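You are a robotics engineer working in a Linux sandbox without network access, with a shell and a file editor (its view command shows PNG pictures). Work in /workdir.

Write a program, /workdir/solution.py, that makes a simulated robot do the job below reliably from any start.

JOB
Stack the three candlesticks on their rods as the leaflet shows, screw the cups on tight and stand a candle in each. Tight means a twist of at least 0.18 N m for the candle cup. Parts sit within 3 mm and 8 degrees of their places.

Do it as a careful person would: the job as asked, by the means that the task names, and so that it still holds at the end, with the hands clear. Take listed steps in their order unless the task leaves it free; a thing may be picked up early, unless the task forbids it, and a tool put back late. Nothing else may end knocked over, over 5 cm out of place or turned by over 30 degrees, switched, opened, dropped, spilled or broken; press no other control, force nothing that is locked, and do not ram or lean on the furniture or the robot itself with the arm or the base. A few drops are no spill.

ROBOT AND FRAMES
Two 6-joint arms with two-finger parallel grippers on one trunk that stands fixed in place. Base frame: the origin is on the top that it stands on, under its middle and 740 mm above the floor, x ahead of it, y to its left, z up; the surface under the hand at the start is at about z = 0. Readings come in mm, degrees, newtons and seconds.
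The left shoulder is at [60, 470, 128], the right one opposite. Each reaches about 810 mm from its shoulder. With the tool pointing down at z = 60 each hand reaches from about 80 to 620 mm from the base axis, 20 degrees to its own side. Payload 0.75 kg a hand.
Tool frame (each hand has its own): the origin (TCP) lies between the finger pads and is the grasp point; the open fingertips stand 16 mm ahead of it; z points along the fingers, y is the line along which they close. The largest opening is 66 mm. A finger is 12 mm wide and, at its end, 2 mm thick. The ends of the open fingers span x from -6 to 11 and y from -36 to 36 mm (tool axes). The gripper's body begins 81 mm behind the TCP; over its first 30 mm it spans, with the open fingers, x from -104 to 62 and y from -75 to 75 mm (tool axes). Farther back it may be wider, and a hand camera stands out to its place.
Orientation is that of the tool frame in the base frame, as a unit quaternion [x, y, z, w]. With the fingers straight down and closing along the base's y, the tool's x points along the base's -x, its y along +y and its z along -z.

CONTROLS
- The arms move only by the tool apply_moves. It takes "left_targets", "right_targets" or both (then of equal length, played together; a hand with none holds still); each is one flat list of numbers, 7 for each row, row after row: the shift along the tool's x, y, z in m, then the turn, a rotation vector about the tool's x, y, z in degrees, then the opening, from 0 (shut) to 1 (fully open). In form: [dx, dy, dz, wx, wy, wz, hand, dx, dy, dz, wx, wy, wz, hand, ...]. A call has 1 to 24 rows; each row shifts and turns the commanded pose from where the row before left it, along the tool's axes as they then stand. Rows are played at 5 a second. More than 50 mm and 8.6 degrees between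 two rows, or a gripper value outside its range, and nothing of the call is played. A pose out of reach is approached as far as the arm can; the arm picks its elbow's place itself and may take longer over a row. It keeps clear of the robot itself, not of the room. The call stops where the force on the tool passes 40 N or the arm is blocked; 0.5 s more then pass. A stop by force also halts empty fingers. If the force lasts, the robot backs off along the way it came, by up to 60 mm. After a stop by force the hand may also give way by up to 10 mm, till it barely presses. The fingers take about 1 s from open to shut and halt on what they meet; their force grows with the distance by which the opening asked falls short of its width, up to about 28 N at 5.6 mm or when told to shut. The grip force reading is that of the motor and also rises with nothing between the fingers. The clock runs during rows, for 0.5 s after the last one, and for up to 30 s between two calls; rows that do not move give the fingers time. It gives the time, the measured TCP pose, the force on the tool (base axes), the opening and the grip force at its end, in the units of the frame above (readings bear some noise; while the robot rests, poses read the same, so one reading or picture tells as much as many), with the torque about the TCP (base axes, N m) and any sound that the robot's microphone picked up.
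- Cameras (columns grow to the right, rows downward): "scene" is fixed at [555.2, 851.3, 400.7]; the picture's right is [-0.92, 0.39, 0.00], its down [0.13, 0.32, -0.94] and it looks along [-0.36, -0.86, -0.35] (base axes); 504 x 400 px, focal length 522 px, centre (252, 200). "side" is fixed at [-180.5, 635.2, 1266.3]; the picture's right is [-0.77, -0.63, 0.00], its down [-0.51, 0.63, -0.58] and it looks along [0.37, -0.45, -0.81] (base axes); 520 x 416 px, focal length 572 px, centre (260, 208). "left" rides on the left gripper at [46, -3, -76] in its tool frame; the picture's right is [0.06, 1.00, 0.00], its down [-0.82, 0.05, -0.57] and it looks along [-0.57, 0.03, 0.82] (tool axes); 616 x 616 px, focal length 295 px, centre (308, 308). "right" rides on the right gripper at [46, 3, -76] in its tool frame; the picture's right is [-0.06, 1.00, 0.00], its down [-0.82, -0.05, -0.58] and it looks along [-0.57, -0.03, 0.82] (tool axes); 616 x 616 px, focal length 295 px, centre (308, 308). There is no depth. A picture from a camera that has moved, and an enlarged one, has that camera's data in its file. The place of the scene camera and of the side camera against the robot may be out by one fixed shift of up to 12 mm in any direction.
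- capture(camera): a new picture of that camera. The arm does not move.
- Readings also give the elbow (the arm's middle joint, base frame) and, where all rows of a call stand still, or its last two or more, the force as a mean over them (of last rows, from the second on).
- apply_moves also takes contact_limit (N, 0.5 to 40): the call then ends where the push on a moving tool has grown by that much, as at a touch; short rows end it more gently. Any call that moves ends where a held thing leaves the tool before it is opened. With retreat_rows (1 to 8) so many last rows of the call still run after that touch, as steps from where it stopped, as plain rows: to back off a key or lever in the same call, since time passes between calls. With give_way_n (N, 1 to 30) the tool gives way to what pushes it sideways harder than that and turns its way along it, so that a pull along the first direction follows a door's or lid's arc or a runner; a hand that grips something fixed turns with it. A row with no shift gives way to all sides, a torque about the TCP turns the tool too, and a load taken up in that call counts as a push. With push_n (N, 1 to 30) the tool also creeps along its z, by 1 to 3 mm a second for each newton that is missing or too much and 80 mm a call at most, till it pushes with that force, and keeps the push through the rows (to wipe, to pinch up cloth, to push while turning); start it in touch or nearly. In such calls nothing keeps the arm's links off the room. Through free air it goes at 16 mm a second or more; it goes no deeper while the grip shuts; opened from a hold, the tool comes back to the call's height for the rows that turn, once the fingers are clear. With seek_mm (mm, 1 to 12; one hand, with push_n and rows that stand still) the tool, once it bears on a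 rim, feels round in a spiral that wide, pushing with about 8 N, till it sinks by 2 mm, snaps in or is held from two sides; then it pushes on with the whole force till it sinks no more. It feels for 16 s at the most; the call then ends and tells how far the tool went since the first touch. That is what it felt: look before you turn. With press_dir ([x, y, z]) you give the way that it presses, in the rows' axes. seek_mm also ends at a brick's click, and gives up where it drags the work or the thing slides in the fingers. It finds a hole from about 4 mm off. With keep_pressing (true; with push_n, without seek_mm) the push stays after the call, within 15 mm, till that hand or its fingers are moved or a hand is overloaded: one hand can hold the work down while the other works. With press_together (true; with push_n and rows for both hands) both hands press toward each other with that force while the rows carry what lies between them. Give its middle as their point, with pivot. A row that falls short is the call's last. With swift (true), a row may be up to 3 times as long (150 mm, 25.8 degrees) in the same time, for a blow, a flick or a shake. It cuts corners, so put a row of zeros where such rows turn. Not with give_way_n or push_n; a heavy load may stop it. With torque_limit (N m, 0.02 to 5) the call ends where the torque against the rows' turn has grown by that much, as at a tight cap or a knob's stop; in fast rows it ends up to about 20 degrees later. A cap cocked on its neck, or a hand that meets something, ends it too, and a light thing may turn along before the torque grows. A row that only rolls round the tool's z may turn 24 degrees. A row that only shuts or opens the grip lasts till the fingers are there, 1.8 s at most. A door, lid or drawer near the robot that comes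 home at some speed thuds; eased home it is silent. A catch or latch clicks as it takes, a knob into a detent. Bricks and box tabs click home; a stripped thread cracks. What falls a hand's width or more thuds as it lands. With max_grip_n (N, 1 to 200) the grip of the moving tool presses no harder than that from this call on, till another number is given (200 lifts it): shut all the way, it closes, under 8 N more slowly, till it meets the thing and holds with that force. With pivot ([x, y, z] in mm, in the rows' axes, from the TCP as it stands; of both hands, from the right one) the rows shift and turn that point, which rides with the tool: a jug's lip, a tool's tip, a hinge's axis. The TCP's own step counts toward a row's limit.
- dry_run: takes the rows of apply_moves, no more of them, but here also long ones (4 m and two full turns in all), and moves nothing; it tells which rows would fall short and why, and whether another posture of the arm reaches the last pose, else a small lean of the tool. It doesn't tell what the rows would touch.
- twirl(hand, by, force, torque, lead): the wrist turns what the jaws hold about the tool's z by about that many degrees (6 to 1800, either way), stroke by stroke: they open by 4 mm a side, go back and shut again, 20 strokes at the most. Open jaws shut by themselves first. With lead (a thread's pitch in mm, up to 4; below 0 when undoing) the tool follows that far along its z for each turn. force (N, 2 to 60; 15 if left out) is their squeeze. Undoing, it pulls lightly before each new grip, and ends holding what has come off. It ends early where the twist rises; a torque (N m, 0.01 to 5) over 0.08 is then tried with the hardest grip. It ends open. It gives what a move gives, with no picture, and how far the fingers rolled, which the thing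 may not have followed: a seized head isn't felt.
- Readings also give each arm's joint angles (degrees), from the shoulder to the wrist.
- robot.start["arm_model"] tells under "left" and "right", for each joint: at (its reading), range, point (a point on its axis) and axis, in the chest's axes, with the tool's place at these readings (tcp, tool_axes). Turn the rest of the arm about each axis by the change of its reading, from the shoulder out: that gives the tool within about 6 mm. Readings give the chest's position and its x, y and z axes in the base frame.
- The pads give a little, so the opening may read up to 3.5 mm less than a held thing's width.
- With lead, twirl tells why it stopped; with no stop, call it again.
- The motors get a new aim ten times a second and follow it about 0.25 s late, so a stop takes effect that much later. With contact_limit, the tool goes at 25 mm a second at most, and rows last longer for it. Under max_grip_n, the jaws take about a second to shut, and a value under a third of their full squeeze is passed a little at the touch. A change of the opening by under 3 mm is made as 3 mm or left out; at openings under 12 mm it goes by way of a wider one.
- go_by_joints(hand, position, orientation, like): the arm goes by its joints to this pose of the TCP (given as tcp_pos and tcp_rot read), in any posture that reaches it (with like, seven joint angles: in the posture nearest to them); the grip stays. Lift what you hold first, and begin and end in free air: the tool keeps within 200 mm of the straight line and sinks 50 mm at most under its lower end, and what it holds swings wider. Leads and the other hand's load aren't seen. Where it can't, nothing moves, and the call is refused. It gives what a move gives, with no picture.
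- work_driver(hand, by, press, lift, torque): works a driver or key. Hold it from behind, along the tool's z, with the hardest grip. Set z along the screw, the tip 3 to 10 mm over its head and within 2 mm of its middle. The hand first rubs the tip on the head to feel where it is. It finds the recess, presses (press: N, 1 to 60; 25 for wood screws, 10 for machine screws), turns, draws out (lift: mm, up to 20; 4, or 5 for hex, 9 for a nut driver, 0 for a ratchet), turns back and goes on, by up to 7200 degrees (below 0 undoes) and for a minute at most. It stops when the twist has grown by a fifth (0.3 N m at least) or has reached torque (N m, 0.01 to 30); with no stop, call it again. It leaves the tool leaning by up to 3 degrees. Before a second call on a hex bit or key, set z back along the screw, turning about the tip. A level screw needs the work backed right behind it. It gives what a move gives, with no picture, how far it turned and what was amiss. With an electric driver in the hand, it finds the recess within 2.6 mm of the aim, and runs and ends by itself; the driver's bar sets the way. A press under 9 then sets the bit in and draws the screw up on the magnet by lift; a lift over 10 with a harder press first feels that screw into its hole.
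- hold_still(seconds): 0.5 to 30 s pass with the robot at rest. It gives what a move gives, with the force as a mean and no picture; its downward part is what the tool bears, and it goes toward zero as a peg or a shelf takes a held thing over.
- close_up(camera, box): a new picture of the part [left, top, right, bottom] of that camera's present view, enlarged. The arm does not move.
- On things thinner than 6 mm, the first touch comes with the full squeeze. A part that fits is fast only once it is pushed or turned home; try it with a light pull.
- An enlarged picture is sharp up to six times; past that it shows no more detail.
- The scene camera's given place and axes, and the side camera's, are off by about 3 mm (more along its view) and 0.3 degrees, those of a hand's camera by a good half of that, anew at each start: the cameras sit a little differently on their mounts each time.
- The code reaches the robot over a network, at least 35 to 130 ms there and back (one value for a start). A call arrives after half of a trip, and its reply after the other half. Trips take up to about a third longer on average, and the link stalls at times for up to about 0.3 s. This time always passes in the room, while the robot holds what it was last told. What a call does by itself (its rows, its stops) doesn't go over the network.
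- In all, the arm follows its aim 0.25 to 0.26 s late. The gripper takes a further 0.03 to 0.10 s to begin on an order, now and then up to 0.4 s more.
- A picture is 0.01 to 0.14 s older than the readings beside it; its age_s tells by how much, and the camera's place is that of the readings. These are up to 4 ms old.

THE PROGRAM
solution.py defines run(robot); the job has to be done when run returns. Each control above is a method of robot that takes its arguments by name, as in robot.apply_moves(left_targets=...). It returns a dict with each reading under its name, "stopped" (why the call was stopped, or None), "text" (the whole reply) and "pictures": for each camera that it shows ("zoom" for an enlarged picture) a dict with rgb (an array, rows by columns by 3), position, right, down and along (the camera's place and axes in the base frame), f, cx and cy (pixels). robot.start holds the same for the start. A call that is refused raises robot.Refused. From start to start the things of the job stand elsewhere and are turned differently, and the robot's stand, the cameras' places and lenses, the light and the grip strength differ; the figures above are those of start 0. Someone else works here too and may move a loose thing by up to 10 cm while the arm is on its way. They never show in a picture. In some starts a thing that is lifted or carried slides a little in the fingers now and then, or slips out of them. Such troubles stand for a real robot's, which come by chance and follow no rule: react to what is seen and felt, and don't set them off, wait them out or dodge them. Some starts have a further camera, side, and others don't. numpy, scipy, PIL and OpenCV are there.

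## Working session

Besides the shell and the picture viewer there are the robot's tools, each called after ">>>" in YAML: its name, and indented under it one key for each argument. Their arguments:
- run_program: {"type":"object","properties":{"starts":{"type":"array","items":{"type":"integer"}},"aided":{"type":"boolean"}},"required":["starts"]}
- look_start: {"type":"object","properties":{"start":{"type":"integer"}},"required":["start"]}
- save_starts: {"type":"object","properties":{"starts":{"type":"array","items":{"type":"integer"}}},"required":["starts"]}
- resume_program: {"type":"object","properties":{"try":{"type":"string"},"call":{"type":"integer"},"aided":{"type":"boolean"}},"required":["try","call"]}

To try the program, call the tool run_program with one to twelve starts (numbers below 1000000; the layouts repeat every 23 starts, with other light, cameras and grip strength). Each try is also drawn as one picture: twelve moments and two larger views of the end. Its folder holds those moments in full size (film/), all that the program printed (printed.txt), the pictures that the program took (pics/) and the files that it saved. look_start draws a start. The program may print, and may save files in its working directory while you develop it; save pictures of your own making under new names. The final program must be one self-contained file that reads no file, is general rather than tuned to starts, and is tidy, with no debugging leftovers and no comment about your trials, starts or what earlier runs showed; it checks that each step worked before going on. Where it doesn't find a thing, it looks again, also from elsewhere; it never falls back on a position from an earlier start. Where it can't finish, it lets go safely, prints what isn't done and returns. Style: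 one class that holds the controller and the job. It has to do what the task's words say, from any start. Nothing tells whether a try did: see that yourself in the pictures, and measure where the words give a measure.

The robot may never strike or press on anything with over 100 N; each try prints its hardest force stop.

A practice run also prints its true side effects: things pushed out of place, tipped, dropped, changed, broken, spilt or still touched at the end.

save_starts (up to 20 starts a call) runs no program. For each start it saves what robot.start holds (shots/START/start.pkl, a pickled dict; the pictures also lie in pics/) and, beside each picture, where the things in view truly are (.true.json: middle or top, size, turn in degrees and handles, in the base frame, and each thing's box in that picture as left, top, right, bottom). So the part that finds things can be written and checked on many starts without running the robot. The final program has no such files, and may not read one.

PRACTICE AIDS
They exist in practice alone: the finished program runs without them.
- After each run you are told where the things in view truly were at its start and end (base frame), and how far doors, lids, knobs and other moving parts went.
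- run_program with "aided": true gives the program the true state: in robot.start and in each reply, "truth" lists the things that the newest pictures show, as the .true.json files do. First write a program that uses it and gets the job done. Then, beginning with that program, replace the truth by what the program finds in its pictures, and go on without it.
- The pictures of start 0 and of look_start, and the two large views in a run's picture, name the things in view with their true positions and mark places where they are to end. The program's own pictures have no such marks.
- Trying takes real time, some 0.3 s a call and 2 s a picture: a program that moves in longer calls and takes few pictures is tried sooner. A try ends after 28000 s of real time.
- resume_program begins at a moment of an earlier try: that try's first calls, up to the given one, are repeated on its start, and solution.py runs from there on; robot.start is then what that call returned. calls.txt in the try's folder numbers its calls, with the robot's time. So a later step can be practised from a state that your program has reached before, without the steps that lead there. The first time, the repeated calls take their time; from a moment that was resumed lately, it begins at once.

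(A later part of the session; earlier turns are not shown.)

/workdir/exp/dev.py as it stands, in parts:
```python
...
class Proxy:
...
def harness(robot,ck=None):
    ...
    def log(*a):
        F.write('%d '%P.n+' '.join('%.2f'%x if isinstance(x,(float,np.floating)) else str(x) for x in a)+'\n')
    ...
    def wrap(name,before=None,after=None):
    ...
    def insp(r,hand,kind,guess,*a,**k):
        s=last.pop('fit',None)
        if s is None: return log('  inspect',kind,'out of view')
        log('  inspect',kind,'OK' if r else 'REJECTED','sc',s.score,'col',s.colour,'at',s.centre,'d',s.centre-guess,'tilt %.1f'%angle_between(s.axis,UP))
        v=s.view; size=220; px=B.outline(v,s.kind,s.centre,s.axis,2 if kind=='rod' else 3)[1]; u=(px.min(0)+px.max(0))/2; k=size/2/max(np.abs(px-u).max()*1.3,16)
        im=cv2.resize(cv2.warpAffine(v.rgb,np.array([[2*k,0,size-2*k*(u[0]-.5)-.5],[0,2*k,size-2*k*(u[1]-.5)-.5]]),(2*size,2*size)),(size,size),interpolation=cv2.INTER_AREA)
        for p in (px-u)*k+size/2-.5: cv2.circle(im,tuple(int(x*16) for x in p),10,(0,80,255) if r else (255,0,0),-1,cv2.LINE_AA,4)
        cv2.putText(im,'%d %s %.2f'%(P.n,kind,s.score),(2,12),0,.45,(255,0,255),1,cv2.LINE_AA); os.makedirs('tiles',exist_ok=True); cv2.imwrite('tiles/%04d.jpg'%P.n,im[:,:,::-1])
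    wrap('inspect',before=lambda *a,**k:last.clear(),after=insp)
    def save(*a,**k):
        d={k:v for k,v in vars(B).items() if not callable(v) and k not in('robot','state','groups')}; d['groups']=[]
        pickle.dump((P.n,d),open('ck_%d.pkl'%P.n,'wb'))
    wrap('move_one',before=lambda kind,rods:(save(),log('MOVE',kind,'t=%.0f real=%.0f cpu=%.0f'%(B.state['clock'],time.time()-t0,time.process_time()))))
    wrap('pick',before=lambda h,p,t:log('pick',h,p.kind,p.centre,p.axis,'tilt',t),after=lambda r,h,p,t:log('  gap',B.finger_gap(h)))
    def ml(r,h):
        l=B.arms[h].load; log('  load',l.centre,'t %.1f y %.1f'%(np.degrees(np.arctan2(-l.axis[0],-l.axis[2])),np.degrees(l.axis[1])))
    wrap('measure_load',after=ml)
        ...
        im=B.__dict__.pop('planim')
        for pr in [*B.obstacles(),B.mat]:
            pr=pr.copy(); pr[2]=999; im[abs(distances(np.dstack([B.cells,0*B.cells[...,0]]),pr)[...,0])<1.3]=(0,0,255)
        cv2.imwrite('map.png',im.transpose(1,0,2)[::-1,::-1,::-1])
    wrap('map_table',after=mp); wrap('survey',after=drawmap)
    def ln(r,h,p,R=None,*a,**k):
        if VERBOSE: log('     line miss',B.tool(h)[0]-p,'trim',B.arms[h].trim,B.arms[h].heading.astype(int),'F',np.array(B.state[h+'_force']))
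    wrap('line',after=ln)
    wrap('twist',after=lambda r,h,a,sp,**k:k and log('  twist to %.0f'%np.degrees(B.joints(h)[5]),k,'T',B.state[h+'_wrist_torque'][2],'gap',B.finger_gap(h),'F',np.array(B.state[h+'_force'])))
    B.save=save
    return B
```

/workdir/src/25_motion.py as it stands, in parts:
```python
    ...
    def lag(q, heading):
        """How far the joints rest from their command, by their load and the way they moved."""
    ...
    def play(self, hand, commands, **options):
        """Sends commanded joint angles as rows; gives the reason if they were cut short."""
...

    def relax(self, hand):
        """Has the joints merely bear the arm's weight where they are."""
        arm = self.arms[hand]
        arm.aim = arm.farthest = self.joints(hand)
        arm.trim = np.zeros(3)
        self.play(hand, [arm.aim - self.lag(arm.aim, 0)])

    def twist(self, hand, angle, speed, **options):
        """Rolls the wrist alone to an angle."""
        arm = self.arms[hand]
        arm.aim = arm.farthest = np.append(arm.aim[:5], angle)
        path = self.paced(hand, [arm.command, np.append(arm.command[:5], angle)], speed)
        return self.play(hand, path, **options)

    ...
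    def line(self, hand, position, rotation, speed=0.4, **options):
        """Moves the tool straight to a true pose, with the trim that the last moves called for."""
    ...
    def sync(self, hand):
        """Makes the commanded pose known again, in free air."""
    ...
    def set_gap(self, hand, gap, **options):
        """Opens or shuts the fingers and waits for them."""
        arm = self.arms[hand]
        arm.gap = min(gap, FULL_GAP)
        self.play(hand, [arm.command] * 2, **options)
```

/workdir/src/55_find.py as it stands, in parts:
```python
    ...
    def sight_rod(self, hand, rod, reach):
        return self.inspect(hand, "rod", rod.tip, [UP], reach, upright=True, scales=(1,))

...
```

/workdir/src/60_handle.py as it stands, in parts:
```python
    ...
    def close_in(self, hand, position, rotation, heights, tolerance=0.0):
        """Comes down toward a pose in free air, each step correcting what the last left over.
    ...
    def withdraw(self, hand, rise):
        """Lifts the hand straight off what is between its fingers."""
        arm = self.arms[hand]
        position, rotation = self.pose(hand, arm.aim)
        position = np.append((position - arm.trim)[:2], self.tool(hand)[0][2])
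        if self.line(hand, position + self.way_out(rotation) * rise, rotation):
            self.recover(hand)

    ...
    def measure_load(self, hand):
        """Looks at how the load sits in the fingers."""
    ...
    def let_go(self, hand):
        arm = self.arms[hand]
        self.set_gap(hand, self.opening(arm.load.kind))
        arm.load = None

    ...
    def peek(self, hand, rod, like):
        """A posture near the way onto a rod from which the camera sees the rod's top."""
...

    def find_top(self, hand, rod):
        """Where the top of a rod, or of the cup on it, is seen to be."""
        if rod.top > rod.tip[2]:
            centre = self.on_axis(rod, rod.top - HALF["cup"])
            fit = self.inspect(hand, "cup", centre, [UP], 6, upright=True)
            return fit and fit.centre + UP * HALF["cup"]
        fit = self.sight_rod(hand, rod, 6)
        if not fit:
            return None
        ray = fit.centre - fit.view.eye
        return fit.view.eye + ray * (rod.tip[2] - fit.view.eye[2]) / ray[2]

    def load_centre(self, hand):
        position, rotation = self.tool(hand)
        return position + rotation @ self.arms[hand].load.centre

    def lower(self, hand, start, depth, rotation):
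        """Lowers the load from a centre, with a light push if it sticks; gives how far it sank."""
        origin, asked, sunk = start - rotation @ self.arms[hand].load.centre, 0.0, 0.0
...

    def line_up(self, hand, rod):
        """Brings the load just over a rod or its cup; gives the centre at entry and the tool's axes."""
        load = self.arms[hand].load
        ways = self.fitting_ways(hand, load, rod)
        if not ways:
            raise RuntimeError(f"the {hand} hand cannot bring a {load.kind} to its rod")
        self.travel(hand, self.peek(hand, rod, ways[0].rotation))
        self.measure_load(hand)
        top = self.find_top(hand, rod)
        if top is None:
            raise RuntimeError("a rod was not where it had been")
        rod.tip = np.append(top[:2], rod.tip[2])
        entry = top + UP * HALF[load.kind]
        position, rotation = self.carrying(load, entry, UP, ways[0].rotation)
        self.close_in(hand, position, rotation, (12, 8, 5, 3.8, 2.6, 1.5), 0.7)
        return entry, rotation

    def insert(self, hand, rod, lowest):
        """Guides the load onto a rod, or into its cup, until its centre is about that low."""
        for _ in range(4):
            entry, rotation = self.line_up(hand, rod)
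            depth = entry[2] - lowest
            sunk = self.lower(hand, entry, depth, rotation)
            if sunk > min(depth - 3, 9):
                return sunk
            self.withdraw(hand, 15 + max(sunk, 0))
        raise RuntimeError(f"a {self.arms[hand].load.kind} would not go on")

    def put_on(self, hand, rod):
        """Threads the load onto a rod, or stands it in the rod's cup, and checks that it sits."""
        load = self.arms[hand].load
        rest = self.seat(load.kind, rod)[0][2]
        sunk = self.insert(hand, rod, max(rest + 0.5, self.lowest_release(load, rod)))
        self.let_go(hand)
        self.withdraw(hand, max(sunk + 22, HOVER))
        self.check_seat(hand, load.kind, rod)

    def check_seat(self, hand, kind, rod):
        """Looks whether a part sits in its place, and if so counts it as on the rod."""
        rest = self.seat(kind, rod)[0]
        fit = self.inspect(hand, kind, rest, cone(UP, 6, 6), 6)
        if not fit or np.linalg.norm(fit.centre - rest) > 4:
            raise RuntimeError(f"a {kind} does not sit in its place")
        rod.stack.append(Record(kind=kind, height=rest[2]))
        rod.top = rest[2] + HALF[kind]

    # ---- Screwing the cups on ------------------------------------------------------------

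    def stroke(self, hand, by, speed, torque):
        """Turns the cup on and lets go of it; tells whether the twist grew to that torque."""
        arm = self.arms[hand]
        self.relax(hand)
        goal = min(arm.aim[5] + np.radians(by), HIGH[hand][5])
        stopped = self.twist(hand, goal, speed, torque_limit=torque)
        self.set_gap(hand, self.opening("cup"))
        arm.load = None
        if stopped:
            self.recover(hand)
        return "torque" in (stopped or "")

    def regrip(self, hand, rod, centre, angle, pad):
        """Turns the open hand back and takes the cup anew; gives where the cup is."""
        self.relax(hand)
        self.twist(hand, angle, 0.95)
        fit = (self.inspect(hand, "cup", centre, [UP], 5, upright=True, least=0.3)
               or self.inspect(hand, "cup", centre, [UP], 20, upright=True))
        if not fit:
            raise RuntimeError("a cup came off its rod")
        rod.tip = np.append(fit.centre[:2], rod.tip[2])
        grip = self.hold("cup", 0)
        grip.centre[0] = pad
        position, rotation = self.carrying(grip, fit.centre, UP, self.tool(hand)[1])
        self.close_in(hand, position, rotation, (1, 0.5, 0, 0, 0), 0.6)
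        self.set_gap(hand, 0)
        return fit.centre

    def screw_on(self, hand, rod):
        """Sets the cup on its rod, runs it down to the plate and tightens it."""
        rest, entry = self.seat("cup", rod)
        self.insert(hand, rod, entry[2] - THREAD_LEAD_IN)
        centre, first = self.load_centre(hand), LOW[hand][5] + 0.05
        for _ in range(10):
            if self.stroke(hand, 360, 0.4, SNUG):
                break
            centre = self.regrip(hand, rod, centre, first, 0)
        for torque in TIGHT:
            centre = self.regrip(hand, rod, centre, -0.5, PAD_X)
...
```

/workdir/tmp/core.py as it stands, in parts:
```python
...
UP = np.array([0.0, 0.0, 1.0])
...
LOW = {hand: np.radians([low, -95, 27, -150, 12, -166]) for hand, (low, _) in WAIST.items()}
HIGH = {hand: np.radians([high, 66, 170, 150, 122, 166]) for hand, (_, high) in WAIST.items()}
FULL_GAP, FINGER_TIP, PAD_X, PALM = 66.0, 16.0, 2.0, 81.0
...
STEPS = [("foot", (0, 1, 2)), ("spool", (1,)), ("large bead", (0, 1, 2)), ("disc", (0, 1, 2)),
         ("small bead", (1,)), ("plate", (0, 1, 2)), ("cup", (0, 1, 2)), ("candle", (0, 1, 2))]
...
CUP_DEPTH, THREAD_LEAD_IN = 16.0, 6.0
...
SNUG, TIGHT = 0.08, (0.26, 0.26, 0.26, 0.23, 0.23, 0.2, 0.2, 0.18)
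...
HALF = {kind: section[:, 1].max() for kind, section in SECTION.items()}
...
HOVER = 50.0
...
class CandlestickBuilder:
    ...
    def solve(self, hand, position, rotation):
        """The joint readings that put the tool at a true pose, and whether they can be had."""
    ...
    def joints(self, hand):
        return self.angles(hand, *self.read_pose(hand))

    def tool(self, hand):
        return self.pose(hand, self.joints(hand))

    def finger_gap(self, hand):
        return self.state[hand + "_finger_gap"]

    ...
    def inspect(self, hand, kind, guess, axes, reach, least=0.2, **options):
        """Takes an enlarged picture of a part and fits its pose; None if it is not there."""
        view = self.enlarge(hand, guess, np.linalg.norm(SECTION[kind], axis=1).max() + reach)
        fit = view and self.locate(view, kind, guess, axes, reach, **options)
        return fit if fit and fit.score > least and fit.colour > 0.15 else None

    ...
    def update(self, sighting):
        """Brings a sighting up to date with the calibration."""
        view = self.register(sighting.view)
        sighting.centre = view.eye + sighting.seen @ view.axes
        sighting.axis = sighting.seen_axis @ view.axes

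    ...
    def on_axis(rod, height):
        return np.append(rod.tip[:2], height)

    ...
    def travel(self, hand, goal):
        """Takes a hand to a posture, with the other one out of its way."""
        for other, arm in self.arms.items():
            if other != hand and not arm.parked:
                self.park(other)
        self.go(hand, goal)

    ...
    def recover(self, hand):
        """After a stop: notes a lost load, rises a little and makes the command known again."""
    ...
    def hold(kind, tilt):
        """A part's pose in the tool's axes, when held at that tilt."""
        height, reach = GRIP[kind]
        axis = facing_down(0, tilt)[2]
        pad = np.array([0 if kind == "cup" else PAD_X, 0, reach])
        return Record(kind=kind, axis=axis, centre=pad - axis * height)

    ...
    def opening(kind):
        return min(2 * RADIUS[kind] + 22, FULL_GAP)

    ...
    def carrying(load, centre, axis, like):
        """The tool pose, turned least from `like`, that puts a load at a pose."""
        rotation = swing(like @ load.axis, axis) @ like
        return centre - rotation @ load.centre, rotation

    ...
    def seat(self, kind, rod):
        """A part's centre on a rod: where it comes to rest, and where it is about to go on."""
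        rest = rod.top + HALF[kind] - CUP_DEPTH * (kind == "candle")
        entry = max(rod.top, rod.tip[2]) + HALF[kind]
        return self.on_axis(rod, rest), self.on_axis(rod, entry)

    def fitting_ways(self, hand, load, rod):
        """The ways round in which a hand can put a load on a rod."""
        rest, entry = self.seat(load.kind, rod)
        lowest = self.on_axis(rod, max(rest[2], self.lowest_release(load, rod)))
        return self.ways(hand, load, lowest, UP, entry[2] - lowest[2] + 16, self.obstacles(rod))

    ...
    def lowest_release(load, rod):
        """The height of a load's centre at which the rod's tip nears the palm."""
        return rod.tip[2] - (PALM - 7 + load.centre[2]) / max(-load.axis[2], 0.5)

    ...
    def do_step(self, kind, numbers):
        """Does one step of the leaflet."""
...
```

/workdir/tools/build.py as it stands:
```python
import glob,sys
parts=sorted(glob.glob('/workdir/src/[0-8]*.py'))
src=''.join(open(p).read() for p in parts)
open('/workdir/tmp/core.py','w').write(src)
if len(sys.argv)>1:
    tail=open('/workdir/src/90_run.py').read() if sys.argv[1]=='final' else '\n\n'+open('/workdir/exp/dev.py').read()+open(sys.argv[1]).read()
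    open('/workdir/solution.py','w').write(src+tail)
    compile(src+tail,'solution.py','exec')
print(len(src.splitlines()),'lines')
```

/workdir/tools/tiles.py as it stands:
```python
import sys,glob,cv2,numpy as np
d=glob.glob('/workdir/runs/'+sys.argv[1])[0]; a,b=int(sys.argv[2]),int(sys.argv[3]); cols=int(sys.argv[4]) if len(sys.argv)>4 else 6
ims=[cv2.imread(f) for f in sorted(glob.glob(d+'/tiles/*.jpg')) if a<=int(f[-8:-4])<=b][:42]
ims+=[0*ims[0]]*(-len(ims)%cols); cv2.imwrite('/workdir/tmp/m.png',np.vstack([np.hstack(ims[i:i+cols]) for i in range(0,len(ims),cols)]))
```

>>> resume_program:
  try: "024_start0"
  call: 864

```text
start 0: the program ran to its end; ended at 1385 s after 74 calls; force stops 0; side effects: sticks cup0 is still touched; picture: runs/026_start0/film.png
truly, at the start (base frame, mm): candlestick plank middle [315.0, -65.0, 97.0], turned -90.0 degrees; bell foot middle [413.0, -530.0, 18.0], turned -44.0 degrees; large bead middle [238.0, -302.0, 25.0], turned 130.0 degrees; turned disc middle [165.0, -74.0, 13.0], turned 90.0 degrees; drip plate middle [304.0, -509.0, 14.0], turned 77.0 degrees; dinner candle middle [309.0, -407.0, 52.0], turned 34.0 degrees; bell foot middle [395.0, 390.0, 20.0], turned -93.0 degrees; turned spool middle [377.0, -256.0, 26.0], turned -154.0 degrees; large bead middle [476.0, -10.0, 25.0], turned 37.0 degrees; turned disc middle [473.0, 149.0, 15.0], turned -55.0 degrees; small bead middle [483.0, 232.0, 20.0], turned 134.0 degrees; drip plate middle [326.0, 306.0, 14.0], turned 39.0 degrees; dinner candle middle [508.0, -341.0, 52.0], turned -71.0 degrees; bell foot middle [226.0, 31.0, 21.0], turned -3.0 degrees; large bead middle [493.0, 74.0, 25.0], turned -100.0 degrees; turned disc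 middle [243.0, 363.0, 15.0], turned 11.0 degrees
truly, at the end (base frame, mm): candlestick plank middle [321.0, -78.0, 107.0], turned -99.0 degrees; bell foot middle [322.0, -74.0, 64.0], turned 49.0 degrees; large bead middle [321.0, -80.0, 126.0], turned 86.0 degrees; turned disc middle [306.0, -177.0, 106.0], turned -27.0 degrees; drip plate middle [306.0, -177.0, 117.0], turned 52.0 degrees; dinner candle middle [309.0, -407.0, 52.0], turned 34.0 degrees; bell foot middle [337.0, 23.0, 72.0], turned 139.0 degrees; turned spool middle [321.0, -77.0, 93.0], turned 157.0 degrees; large bead middle [306.0, -175.0, 84.0], turned 9.0 degrees; turned disc middle [321.0, -81.0, 147.0], turned -53.0 degrees; small bead middle [320.0, -83.0, 164.0], turned 76.0 degrees; drip plate middle [336.0, 19.0, 133.0], turned -1.0 degrees; dinner candle middle [508.0, -341.0, 52.0], turned -71.0 degrees; bell foot middle [306.0, -173.0, 56.0], turned -147.0 degrees; large bead middle [337.0, 21.0, 100.0], turned -132.0 degrees; turned disc middle [336.0, 20.0, 122.0], turned -25.0 degrees
```

```bash
cd /workdir && cat runs/026_start0/log.txt | grep -v inspect | sed 's/array//g' | cut -c1-300 | head -40
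```

```text
871 ["left joints allow a turn about the tool's z of: [160.0, -180.0]", 'the left tool went since the first touch: [-5.7, 1.6, 0.0]'] 17.60
872   load [ 1.42  0.15 11.7 ] t 0.7 y -0.6
873 PROBE s (1.2, 0) before [ 1.31 -0.    3.18] mid None after [-5.36  1.73 -3.21] plate [ -4.5    0.66 -32.5 ]
884 ["left joints allow a turn about the tool's z of: [160.0, -180.0]", 'the left tool went since the first touch: [-3.5, 4.7, -4.7]'] 19.00
885   load [2.8  0.01 7.27] t 3.8 y -0.3
886 PROBE s (0, -1.3) before [-2.   -1.86  0.27] mid None after [-4.05  3.79 -4.56] plate [ -4.39   3.3  -32.5 ]
896 STOP apply_moves stopped in row 3 (left hand): it sank and bears again, or is held from two sides
896 ["left joints allow a turn about the tool's z of: [160.0, -180.0]", 'the left tool went since the first touch: [1.4, -2.5, -7.5]', 'stopped in row 3 (left hand): it sank and bears again, or is held from two sides; the commanded pose is now the measured one'] 9.90
897   load [ 5.67 -0.01 -0.16] t 3.3 y 1.0
898 PROBE s (0, -2.5) before [-0.24 -2.14  1.03] mid None after [ 1.27 -1.42 -4.3 ] plate [  1.1   -2.07 -32.5 ]
908 STOP apply_moves stopped in row 3 (left hand): it sank and bears again, or is held from two sides
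908 ["left joints allow a turn about the tool's z of: [160.0, -180.0]", 'the left tool went since the first touch: [5.0, -3.9, -7.0]', 'stopped in row 3 (left hand): it sank and bears again, or is held from two sides; the commanded pose is now the measured one'] 15.80
909   load [ 9.64  0.   -7.32] t 3.0 y 0.5
910 PROBE s (-2, 2) before [-1.73  1.95  3.2 ] mid None after [ 4.18  4.11 -4.11] plate [  2.75   6.13 -32.5 ]
922   twist to 48 {'torque_limit': 0.08} T 0.08 gap 28.70 F [  8.2 -14.6  -4.6]
923   load [10.48 -0.14 -5.96] t -0.3 y -0.5
924 PROBE t (1.2, 0) before [ 0.86 -1.14  3.31] mid [ 3.01  0.79 -2.84] after [ 7.75  1.52 -3.92] plate [  6.36   1.38 -32.5 ]
935   twist to 48 {'torque_limit': 0.08} T 0.10 gap 28.70 F [  5.5 -11.4  -2.4]
936   load [10.44  0.05 -4.81] t -0.0 y -0.0
937 PROBE t (0, -1.3) before [ 0.1  -1.46  3.58] mid [-0.69 -1.2  -2.89] after [ 4.94 -2.39 -3.26] plate [  4.83  -3.86 -32.5 ]
```

```bash
cd /workdir
python3 - <<'EOF'
def sub(p,a,b):
    s=open(p).read(); assert s.count(a)==1,(p,a,s.count(a)); open(p,'w').write(s.replace(a,b))
sub('src/25_motion.py','''    def relax(self, hand):
        """Has the joints merely bear the arm's weight where they are."""
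        arm = self.arms[hand]
        arm.aim = arm.farthest = self.joints(hand)
        arm.trim = np.zeros(3)
        self.play(hand, [arm.aim - self.lag(arm.aim, 0)])
''','''    def relax(self, hand, sink=0.0):
        """Has the joints bear the arm's weight where they are, or press lightly by aiming lower."""
        arm, (position, rotation) = self.arms[hand], self.tool(hand)
        arm.aim = arm.farthest = self.solve(hand, position - UP * sink, rotation)[0]
        arm.trim = np.zeros(3)
        self.play(hand, [arm.aim - self.lag(arm.aim, 0)])
''')
s=open('src/60_handle.py').read()
a=s.index('    def find_top(self'); b=s.index('    def load_centre(self')
s=s[:a]+'''    def find_top(self, hand, rod):
        """Where the top of a rod, or of the cup on it, is seen to be; None if it is not seen."""
        if rod.top > rod.tip[2]:
            fit = self.sight_cup(hand, self.on_axis(rod, rod.top - HALF["cup"]))
            top = fit and fit.centre + UP * HALF["cup"]
        else:
            fit = self.sight_rod(hand, rod, 6) or self.sight_rod(hand, rod, 20)
            ray = fit and fit.centre - fit.view.eye
            top = fit and fit.view.eye + ray * (rod.tip[2] - fit.view.eye[2]) / ray[2]
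        if fit:
            rod.tip = np.append(top[:2], rod.tip[2])
        return top

    def sight_cup(self, hand, centre):
        return (self.inspect(hand, "cup", centre, [UP], 6, least=0.3, upright=True)
                or self.inspect(hand, "cup", centre, [UP], 20, least=0.25, upright=True))

'''+s[b:]
a=s.index('    def line_up(self'); b=s.index('    def check_seat(self')
s=s[:a]+'''    def line_up(self, hand, rod):
        """Brings the load just over a rod or its cup; gives the centre at entry and the tool's axes."""
        load = self.arms[hand].load
        for _ in range(3):
            ways = self.fitting_ways(hand, load, rod)
            if not ways:
                raise RuntimeError(f"the {hand} hand cannot bring a {load.kind} to its rod")
            self.travel(hand, self.peek(hand, rod, ways[0].rotation))
            self.measure_load(hand)
            expected, top = rod.tip, self.find_top(hand, rod)
            if top is None:
                raise RuntimeError("a rod was not where it had been")
            if np.linalg.norm(rod.tip - expected) < 5:
                break
        entry = top + UP * HALF[load.kind]
        position, rotation = self.carrying(load, entry, UP, ways[0].rotation)
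        tolerance = 0.4 if load.kind in ("cup", "candle") else 0.7
        self.close_in(hand, position, rotation, (12, 8, 5, 4, 3, 2.5, 2), tolerance)
        return entry, rotation

    def put_on(self, hand, rod):
        """Threads the load onto a rod, or stands it in the rod's cup, and checks that it sits."""
        load = self.arms[hand].load
        rest = self.seat(load.kind, rod)[0][2]
        for _ in range(4):
            entry, rotation = self.line_up(hand, rod)
            depth = entry[2] - max(rest + 0.5, self.lowest_release(load, rod))
            sunk = self.lower(hand, entry, depth, rotation)
            if sunk > min(depth - 3, 9):
                break
            self.withdraw(hand, 15 + max(sunk, 0))
        else:
            raise RuntimeError(f"a {load.kind} would not go on")
        self.let_go(hand)
        self.withdraw(hand, max(sunk + 22, HOVER))
        self.check_seat(hand, load.kind, rod)

'''+s[b:]
a=s.index('    # ---- Screwing the cups on')
s=s[:a]+'''    # ---- Screwing the cups on ------------------------------------------------------------

    def start_thread(self, hand, rod):
        """Presses the cup lightly onto its rod and turns it, until it is seen to have gone on."""
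        load = self.arms[hand].load
        for _ in range(5):
            entry, rotation = self.line_up(hand, rod)
            self.line(hand, entry - UP * 7 - rotation @ load.centre, rotation, 0.17)
            self.twist(hand, HIGH[hand][5], 0.3, torque_limit=SNUG)
            self.measure_load(hand)
            centre = self.load_centre(hand)
            if centre[2] < entry[2] - THREAD_LEAD_IN / 2:
                self.relax(hand)
                self.let_go(hand)
                return centre
            self.withdraw(hand, 20)
            self.sync(hand)
        raise RuntimeError("a cup would not go on")

    def regrip(self, hand, rod, centre, angle, pad):
        """Turns the open hand back and takes the cup anew; gives where the cup is."""
        self.twist(hand, angle, 0.95)
        fit = self.sight_cup(hand, centre)
        if not fit:
            raise RuntimeError("a cup came off its rod")
        rod.tip = np.append(fit.centre[:2], rod.tip[2])
        grip = self.hold("cup", 0)
        grip.centre[0] = pad
        position, rotation = self.carrying(grip, fit.centre, UP, self.tool(hand)[1])
        self.close_in(hand, position, rotation, (1, 0.5, 0, 0, 0), 0.6)
        self.set_gap(hand, 0)
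        return fit.centre

    def stroke(self, hand, by, speed, torque):
        """Turns the cup on and lets go of it; tells whether the twist grew to that torque."""
        self.relax(hand, 5)
        goal = min(self.arms[hand].aim[5] + np.radians(by), HIGH[hand][5])
        stopped = self.twist(hand, goal, speed, torque_limit=torque)
        if stopped and torque > SNUG:
            self.twist(hand, self.arms[hand].aim[5] + np.radians(6), speed, torque_limit=1.0)
        self.relax(hand)
        self.set_gap(hand, self.opening("cup"))
        if stopped:
            self.recover(hand)
        return "torque" in (stopped or "")

    def screw_on(self, hand, rod):
        """Sets the cup on its rod, runs it down to the plate and tightens it."""
        centre = self.start_thread(hand, rod)
        for _ in range(9):
            centre = self.regrip(hand, rod, centre, LOW[hand][5] + 0.05, 0)
            if self.stroke(hand, 360, 0.4, SNUG):
                break
        for torque in TIGHT:
            centre = self.regrip(hand, rod, centre, -0.5, PAD_X)
            if self.stroke(hand, 45, 0.12, torque):
                break
        self.withdraw(hand, HOVER)
        self.check_seat(hand, "cup", rod)
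'''
open('src/60_handle.py','w').write(s)
sub('src/55_find.py','''        return self.inspect(hand, "rod", rod.tip, [UP], reach, upright=True, scales=(1,))''','''        fit = self.inspect(hand, "rod", rod.tip, [UP], reach, 0.25, upright=True, scales=(1,))
        return fit if fit and abs(fit.centre[2] - rod.tip[2]) < 12 else None''')
s=open('exp/dev.py').read()
a=s.index("    wrap('twist'"); b=s.index("    B.save=save")
s=s[:a]+"""    wrap('twist',before=lambda h,*a,**k:last.update(p0=B.tool(h)[0]),after=lambda r,h,a,sp,**k:log('  twist to %.0f'%np.degrees(B.joints(h)[5]),k.get('torque_limit',''),'T',B.state[h+'_wrist_torque'][2],'gap',B.finger_gap(h),'moved',B.tool(h)[0]-last.get('p0',0)))
"""+s[b:]
s=s.replace("before=lambda *a,**k:last.clear(),after=insp","before=lambda *a,**k:last.pop('fit',0),after=insp")
open('exp/dev.py','w').write(s)
EOF
cat > exp/e6.py <<'EOF'
def run(robot):
    B=harness(robot,'/workdir/runs/023_start0/ck_849.pkl'); P=B.robot
    try:
        for kind,nums in STEPS[6:]: B.do_step(kind,nums)
    except Exception as e: B.log(traceback.format_exc()); print(repr(e))
    B.save()
EOF
python3 tools/build.py exp/e6.py
```

```text
1614 lines
```

>>> resume_program:
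  try: "023_start0"
  call: 849

```text
start 0: the program ran to its end; ended at 1475 s after 159 calls; force stops 0; side effects: none; picture: runs/027_start0/film.png
truly, at the start (base frame, mm): candlestick plank middle [315.0, -65.0, 97.0], turned -90.0 degrees; bell foot middle [413.0, -530.0, 18.0], turned -44.0 degrees; large bead middle [238.0, -302.0, 25.0], turned 130.0 degrees; turned disc middle [165.0, -74.0, 13.0], turned 90.0 degrees; drip plate middle [304.0, -509.0, 14.0], turned 77.0 degrees; dinner candle middle [309.0, -407.0, 52.0], turned 34.0 degrees; bell foot middle [395.0, 390.0, 20.0], turned -93.0 degrees; turned spool middle [377.0, -256.0, 26.0], turned -154.0 degrees; large bead middle [476.0, -10.0, 25.0], turned 37.0 degrees; turned disc middle [473.0, 149.0, 15.0], turned -55.0 degrees; small bead middle [483.0, 232.0, 20.0], turned 134.0 degrees; drip plate middle [326.0, 306.0, 14.0], turned 39.0 degrees; dinner candle middle [508.0, -341.0, 52.0], turned -71.0 degrees; bell foot middle [226.0, 31.0, 21.0], turned -3.0 degrees; large bead middle [493.0, 74.0, 25.0], turned -100.0 degrees; turned disc middle [243.0, 363.0, 15.0], turned 11.0 degrees
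truly, at the end (base frame, mm): candlestick plank middle [312.0, -70.0, 97.0], turned -98.0 degrees; bell foot middle [313.0, -69.0, 53.0], turned 50.0 degrees; large bead middle [312.0, -70.0, 115.0], turned 86.0 degrees; turned disc middle [298.0, -169.0, 103.0], turned -26.0 degrees; drip plate middle [298.0, -168.0, 114.0], turned 53.0 degrees; dinner candle middle [312.0, -70.0, 235.0], turned -169.0 degrees; bell foot middle [327.0, 28.0, 53.0], turned 139.0 degrees; turned spool middle [312.0, -70.0, 82.0], turned 158.0 degrees; large bead middle [298.0, -168.0, 81.0], turned 10.0 degrees; turned disc middle [313.0, -69.0, 137.0], turned -53.0 degrees; small bead middle [312.0, -70.0, 153.0], turned 77.0 degrees; drip plate middle [327.0, 29.0, 114.0], turned -2.0 degrees; dinner candle middle [297.0, -169.0, 180.0], turned -33.0 degrees; bell foot middle [298.0, -169.0, 53.0], turned -146.0 degrees; large bead middle [327.0, 29.0, 81.0], turned -132.0 degrees; turned disc middle [327.0, 29.0, 103.0], turned -26.0 degrees
```

```bash
cd /workdir && cat runs/027_start0/log.txt | sed 's/inspect cup OK/ins/' | cut -c1-150; python3 tools/tiles.py 027_start0 930 1100 7
```

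```text
849 MOVE cup t=1211 real=0 cpu=0
849 pick left cup [450.   60.   25.5] [0. 0. 1.] tilt 0
852   ins sc 0.47 col 0.87 at [452.8  60.9  27.6] d [2.8 0.9 2.1] tilt 0.5
858   ins sc 0.42 col 0.85 at [450.6  61.2  75. ] d [-0.5  0.5 -0. ] tilt 0.1
858   load [ 1.3  0.1 13.8] t 0.0 y 0.2
858   gap 31.40
860   ins sc 0.40 col 0.86 at [335.2  26.3 159.9] d [-0.  -0.1 -0. ] tilt 0.4
860   load [ 1.3  0.  13.9] t -0.0 y 0.4
861   inspect rod OK sc 0.26 col 1.00 at [319.8  43.4 161.7] d [ 4.6  4.2 31.8] tilt 0.0
862   inspect rod OK sc 0.33 col 1.00 at [324.6  34.5 131.7] d [ 9.4 -4.7  1.8] tilt 0.0
864   ins sc 0.39 col 0.85 at [343.3  19.2 161. ] d [-0.   0.1  0.1] tilt 0.4
864   load [ 1.4  0.  13.8] t 0.1 y 0.3
865   inspect rod OK sc 0.43 col 1.00 at [324.2  34.7 132.5] d [-0.6  0.6  2.6] tilt 0.0
871   lined [324.3  34.1 146.4] off [-0.1  0.3  2.4]
874   twist to 166 0.08 T 0.06 gap 31.40 moved [0.2 1.6 0.1]
875   ins sc 0.43 col 0.88 at [326.   33.2 142. ] d [-0.  -0.3 -0.1] tilt 0.9
875   load [ 1.6  0.2 14. ] t -0.0 y -1.2
878   twist to -163  T 0.01 gap 56.40 moved [ 0.8 -1.3  1.9]
879   ins sc 0.43 col 0.87 at [326.2  33.3 141.5] d [ 0.2  0.1 -0.5] tilt 0.0
886   twist to 166 0.08 T 0.05 gap 31.40 moved [ 1.  -0.1 -0.7]
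889   twist to -162  T 0.01 gap 56.40 moved [-0.1 -0.5  1.2]
890   ins sc 0.43 col 0.86 at [327.4  32.9 140.2] d [ 1.3 -0.4 -1.3] tilt 0.0
897   twist to 165 0.08 T 0.10 gap 31.00 moved [ 2.6 -0.4 -1.5]
900   twist to -162  T -0.04 gap 56.10 moved [-0.3 -1.4  1.9]
901   ins sc 0.43 col 0.84 at [327.9  33.7 139.1] d [ 0.5  0.7 -1.1] tilt 0.0
908   twist to 166 0.08 T 0.04 gap 31.00 moved [ 1.2 -0.1 -1. ]
911   twist to -162  T -0.01 gap 56.10 moved [ 1.2 -1.3  2.6]
912   ins sc 0.44 col 0.85 at [328.6  33.7 138.1] d [ 0.7  0.1 -1. ] tilt 0.0
919 STOP apply_moves stopped in row 13 (left hand): the torque grew by the amount asked
919   twist to 155 0.08 T -0.21 gap 31.00 moved [ 1.8 -0.4 -0.8]
925   twist to -28  T -0.04 gap 55.80 moved [-0.1  0.2  0.6]
926   ins sc 0.43 col 0.88 at [329.   33.9 137.1] d [ 0.4  0.2 -1. ] tilt 0.0
932 STOP apply_moves stopped in row 7 (left hand): the torque grew by the amount asked
932   twist to -15 0.26 T -0.14 gap 30.70 moved [ 0.4 -0.5  0. ]
933   twist to -11 1.00 T 0.30 gap 31.00 moved [-0.3  0.2 -0. ]
940   ins sc 0.45 col 0.84 at [329.3  33.9 136.9] d [ 0.3 -0.   1.4] tilt 0.7
940 MOVE candle t=1378 real=820 cpu=2
940 pick right candle [ 516.4 -333.4   49. ] [0. 0. 1.] tilt 20
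943   inspect candle OK sc 0.46 col 0.54 at [ 516.9 -333.9   49.8] d [ 0.6 -0.5  0.8] tilt 0.8
949   inspect candle OK sc 0.33 col 0.47 at [ 515.9 -333.8   95.5] d [ 0.5 -0.2 -0.1] tilt 1.0
949   load [ 6.5 -0.3 21.2] t 19.3 y 0.8
949   gap 20.50
951   inspect candle OK sc 0.29 col 0.68 at [ 335.4 -156.1  205.1] d [ 0.3  1.4 -1. ] tilt 1.1
951   load [ 5.6 -0.1 22.6] t 20.6 y 0.6
952   inspect cup REJECTED sc 0.03 col 0.47 at [ 315.  -166.8  137. ] d [-4.1 -4.8  1.5] tilt 0.0
953   ins sc 0.45 col 0.75 at [ 302.7 -164.8  135.8] d [-16.4  -2.8   0.3] tilt 0.0
955   inspect candle OK sc 0.34 col 0.60 at [ 318.1 -164.6  207.5] d [-0.9 -1.5  1.2] tilt 1.6
955   load [ 6.7 -0.3 20.8] t 19.2 y 0.7
956   ins sc 0.39 col 0.76 at [ 302.4 -165.   135.8] d [-0.3 -0.2  0.3] tilt 0.0
960   lined [ 302.4 -165.   192.3] off [0.  0.1 3.9]
962   lower 15.80 sunk 14.85 off [  0.1   0.5 -14.9] F [ 1.2 -0.1  8. ]
965   inspect candle OK sc 0.34 col 0.68 at [ 301.5 -165.6  177.1] d [-0.9 -0.7  1.1] tilt 0.5
965 MOVE candle t=1412 real=906 cpu=3
965 pick right candle [ 492.3 -177.2   48.9] [0. 0. 1.] tilt 20
967   inspect candle OK sc 0.47 col 0.53 at [ 492.5 -177.3   49.8] d [ 0.2 -0.1  0.9] tilt 0.8
973   inspect candle OK sc 0.32 col 0.46 at [ 491.8 -177.2   96.1] d [ 0.5 -0.1 -0.5] tilt 1.1
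973   load [ 7.1 -0.4 23.4] t 19.8 y 1.2
973   gap 20.50
975   inspect candle OK sc 0.37 col 0.62 at [347.6  35.7 211.7] d [-0.3 -0.3  0.3] tilt 0.7
975   load [ 7.3 -0.4 23. ] t 19.6 y 1.1
976   ins sc 0.44 col 0.85 at [327.7  33.5 137. ] d [-1.3 -0.4  1.5] tilt 0.0
979   lined [327.7  33.5 193.5] off [0.1 0.3 4. ]
981   lower 16.99 sunk 16.19 off [ -0.1   0.3 -16.2] F [11.5 21.3  7.2]
984   inspect candle OK sc 0.41 col 0.68 at [327.   32.9 177.7] d [-0.7 -0.5  1.7] tilt 0.3
984 MOVE candle t=1438 real=980 cpu=3
984 pick right candle [ 318.  -403.2   48.9] [0. 0. 1.] tilt 20
987   inspect candle OK sc 0.53 col 0.67 at [ 318.9 -403.4   50. ] d [ 0.9 -0.2  1.1] tilt 1.1
993   inspect candle OK sc 0.43 col 0.54 at [ 318.  -403.2   98.4] d [ 0.1  0.2 -0.5] tilt 1.4
993   load [ 6.9  0.1 22.7] t 18.6 y -0.9
993   gap 20.50
996   inspect candle OK sc 0.39 col 0.61 at [328.9 -61.3 261.5] d [-0.  -0.1 -0. ] tilt 0.1
996   load [ 7.1  0.  22.6] t 18.6 y -0.8
997   ins sc 0.32 col 0.79 at [314.9 -66.2 190.8] d [ 2.2 -0.2  0.3] tilt 0.0
1002   lined [314.9 -66.2 247.3] off [0.2 0.1 3.2]
1005   lower 15.77 sunk 15.00 off [  0.3   0.2 -15. ] F [ 9.7 14.8  7.1]
1008   inspect candle OK sc 0.37 col 0.74 at [314.5 -67.2 232.6] d [-0.5 -1.   1.6] tilt 0.3
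```

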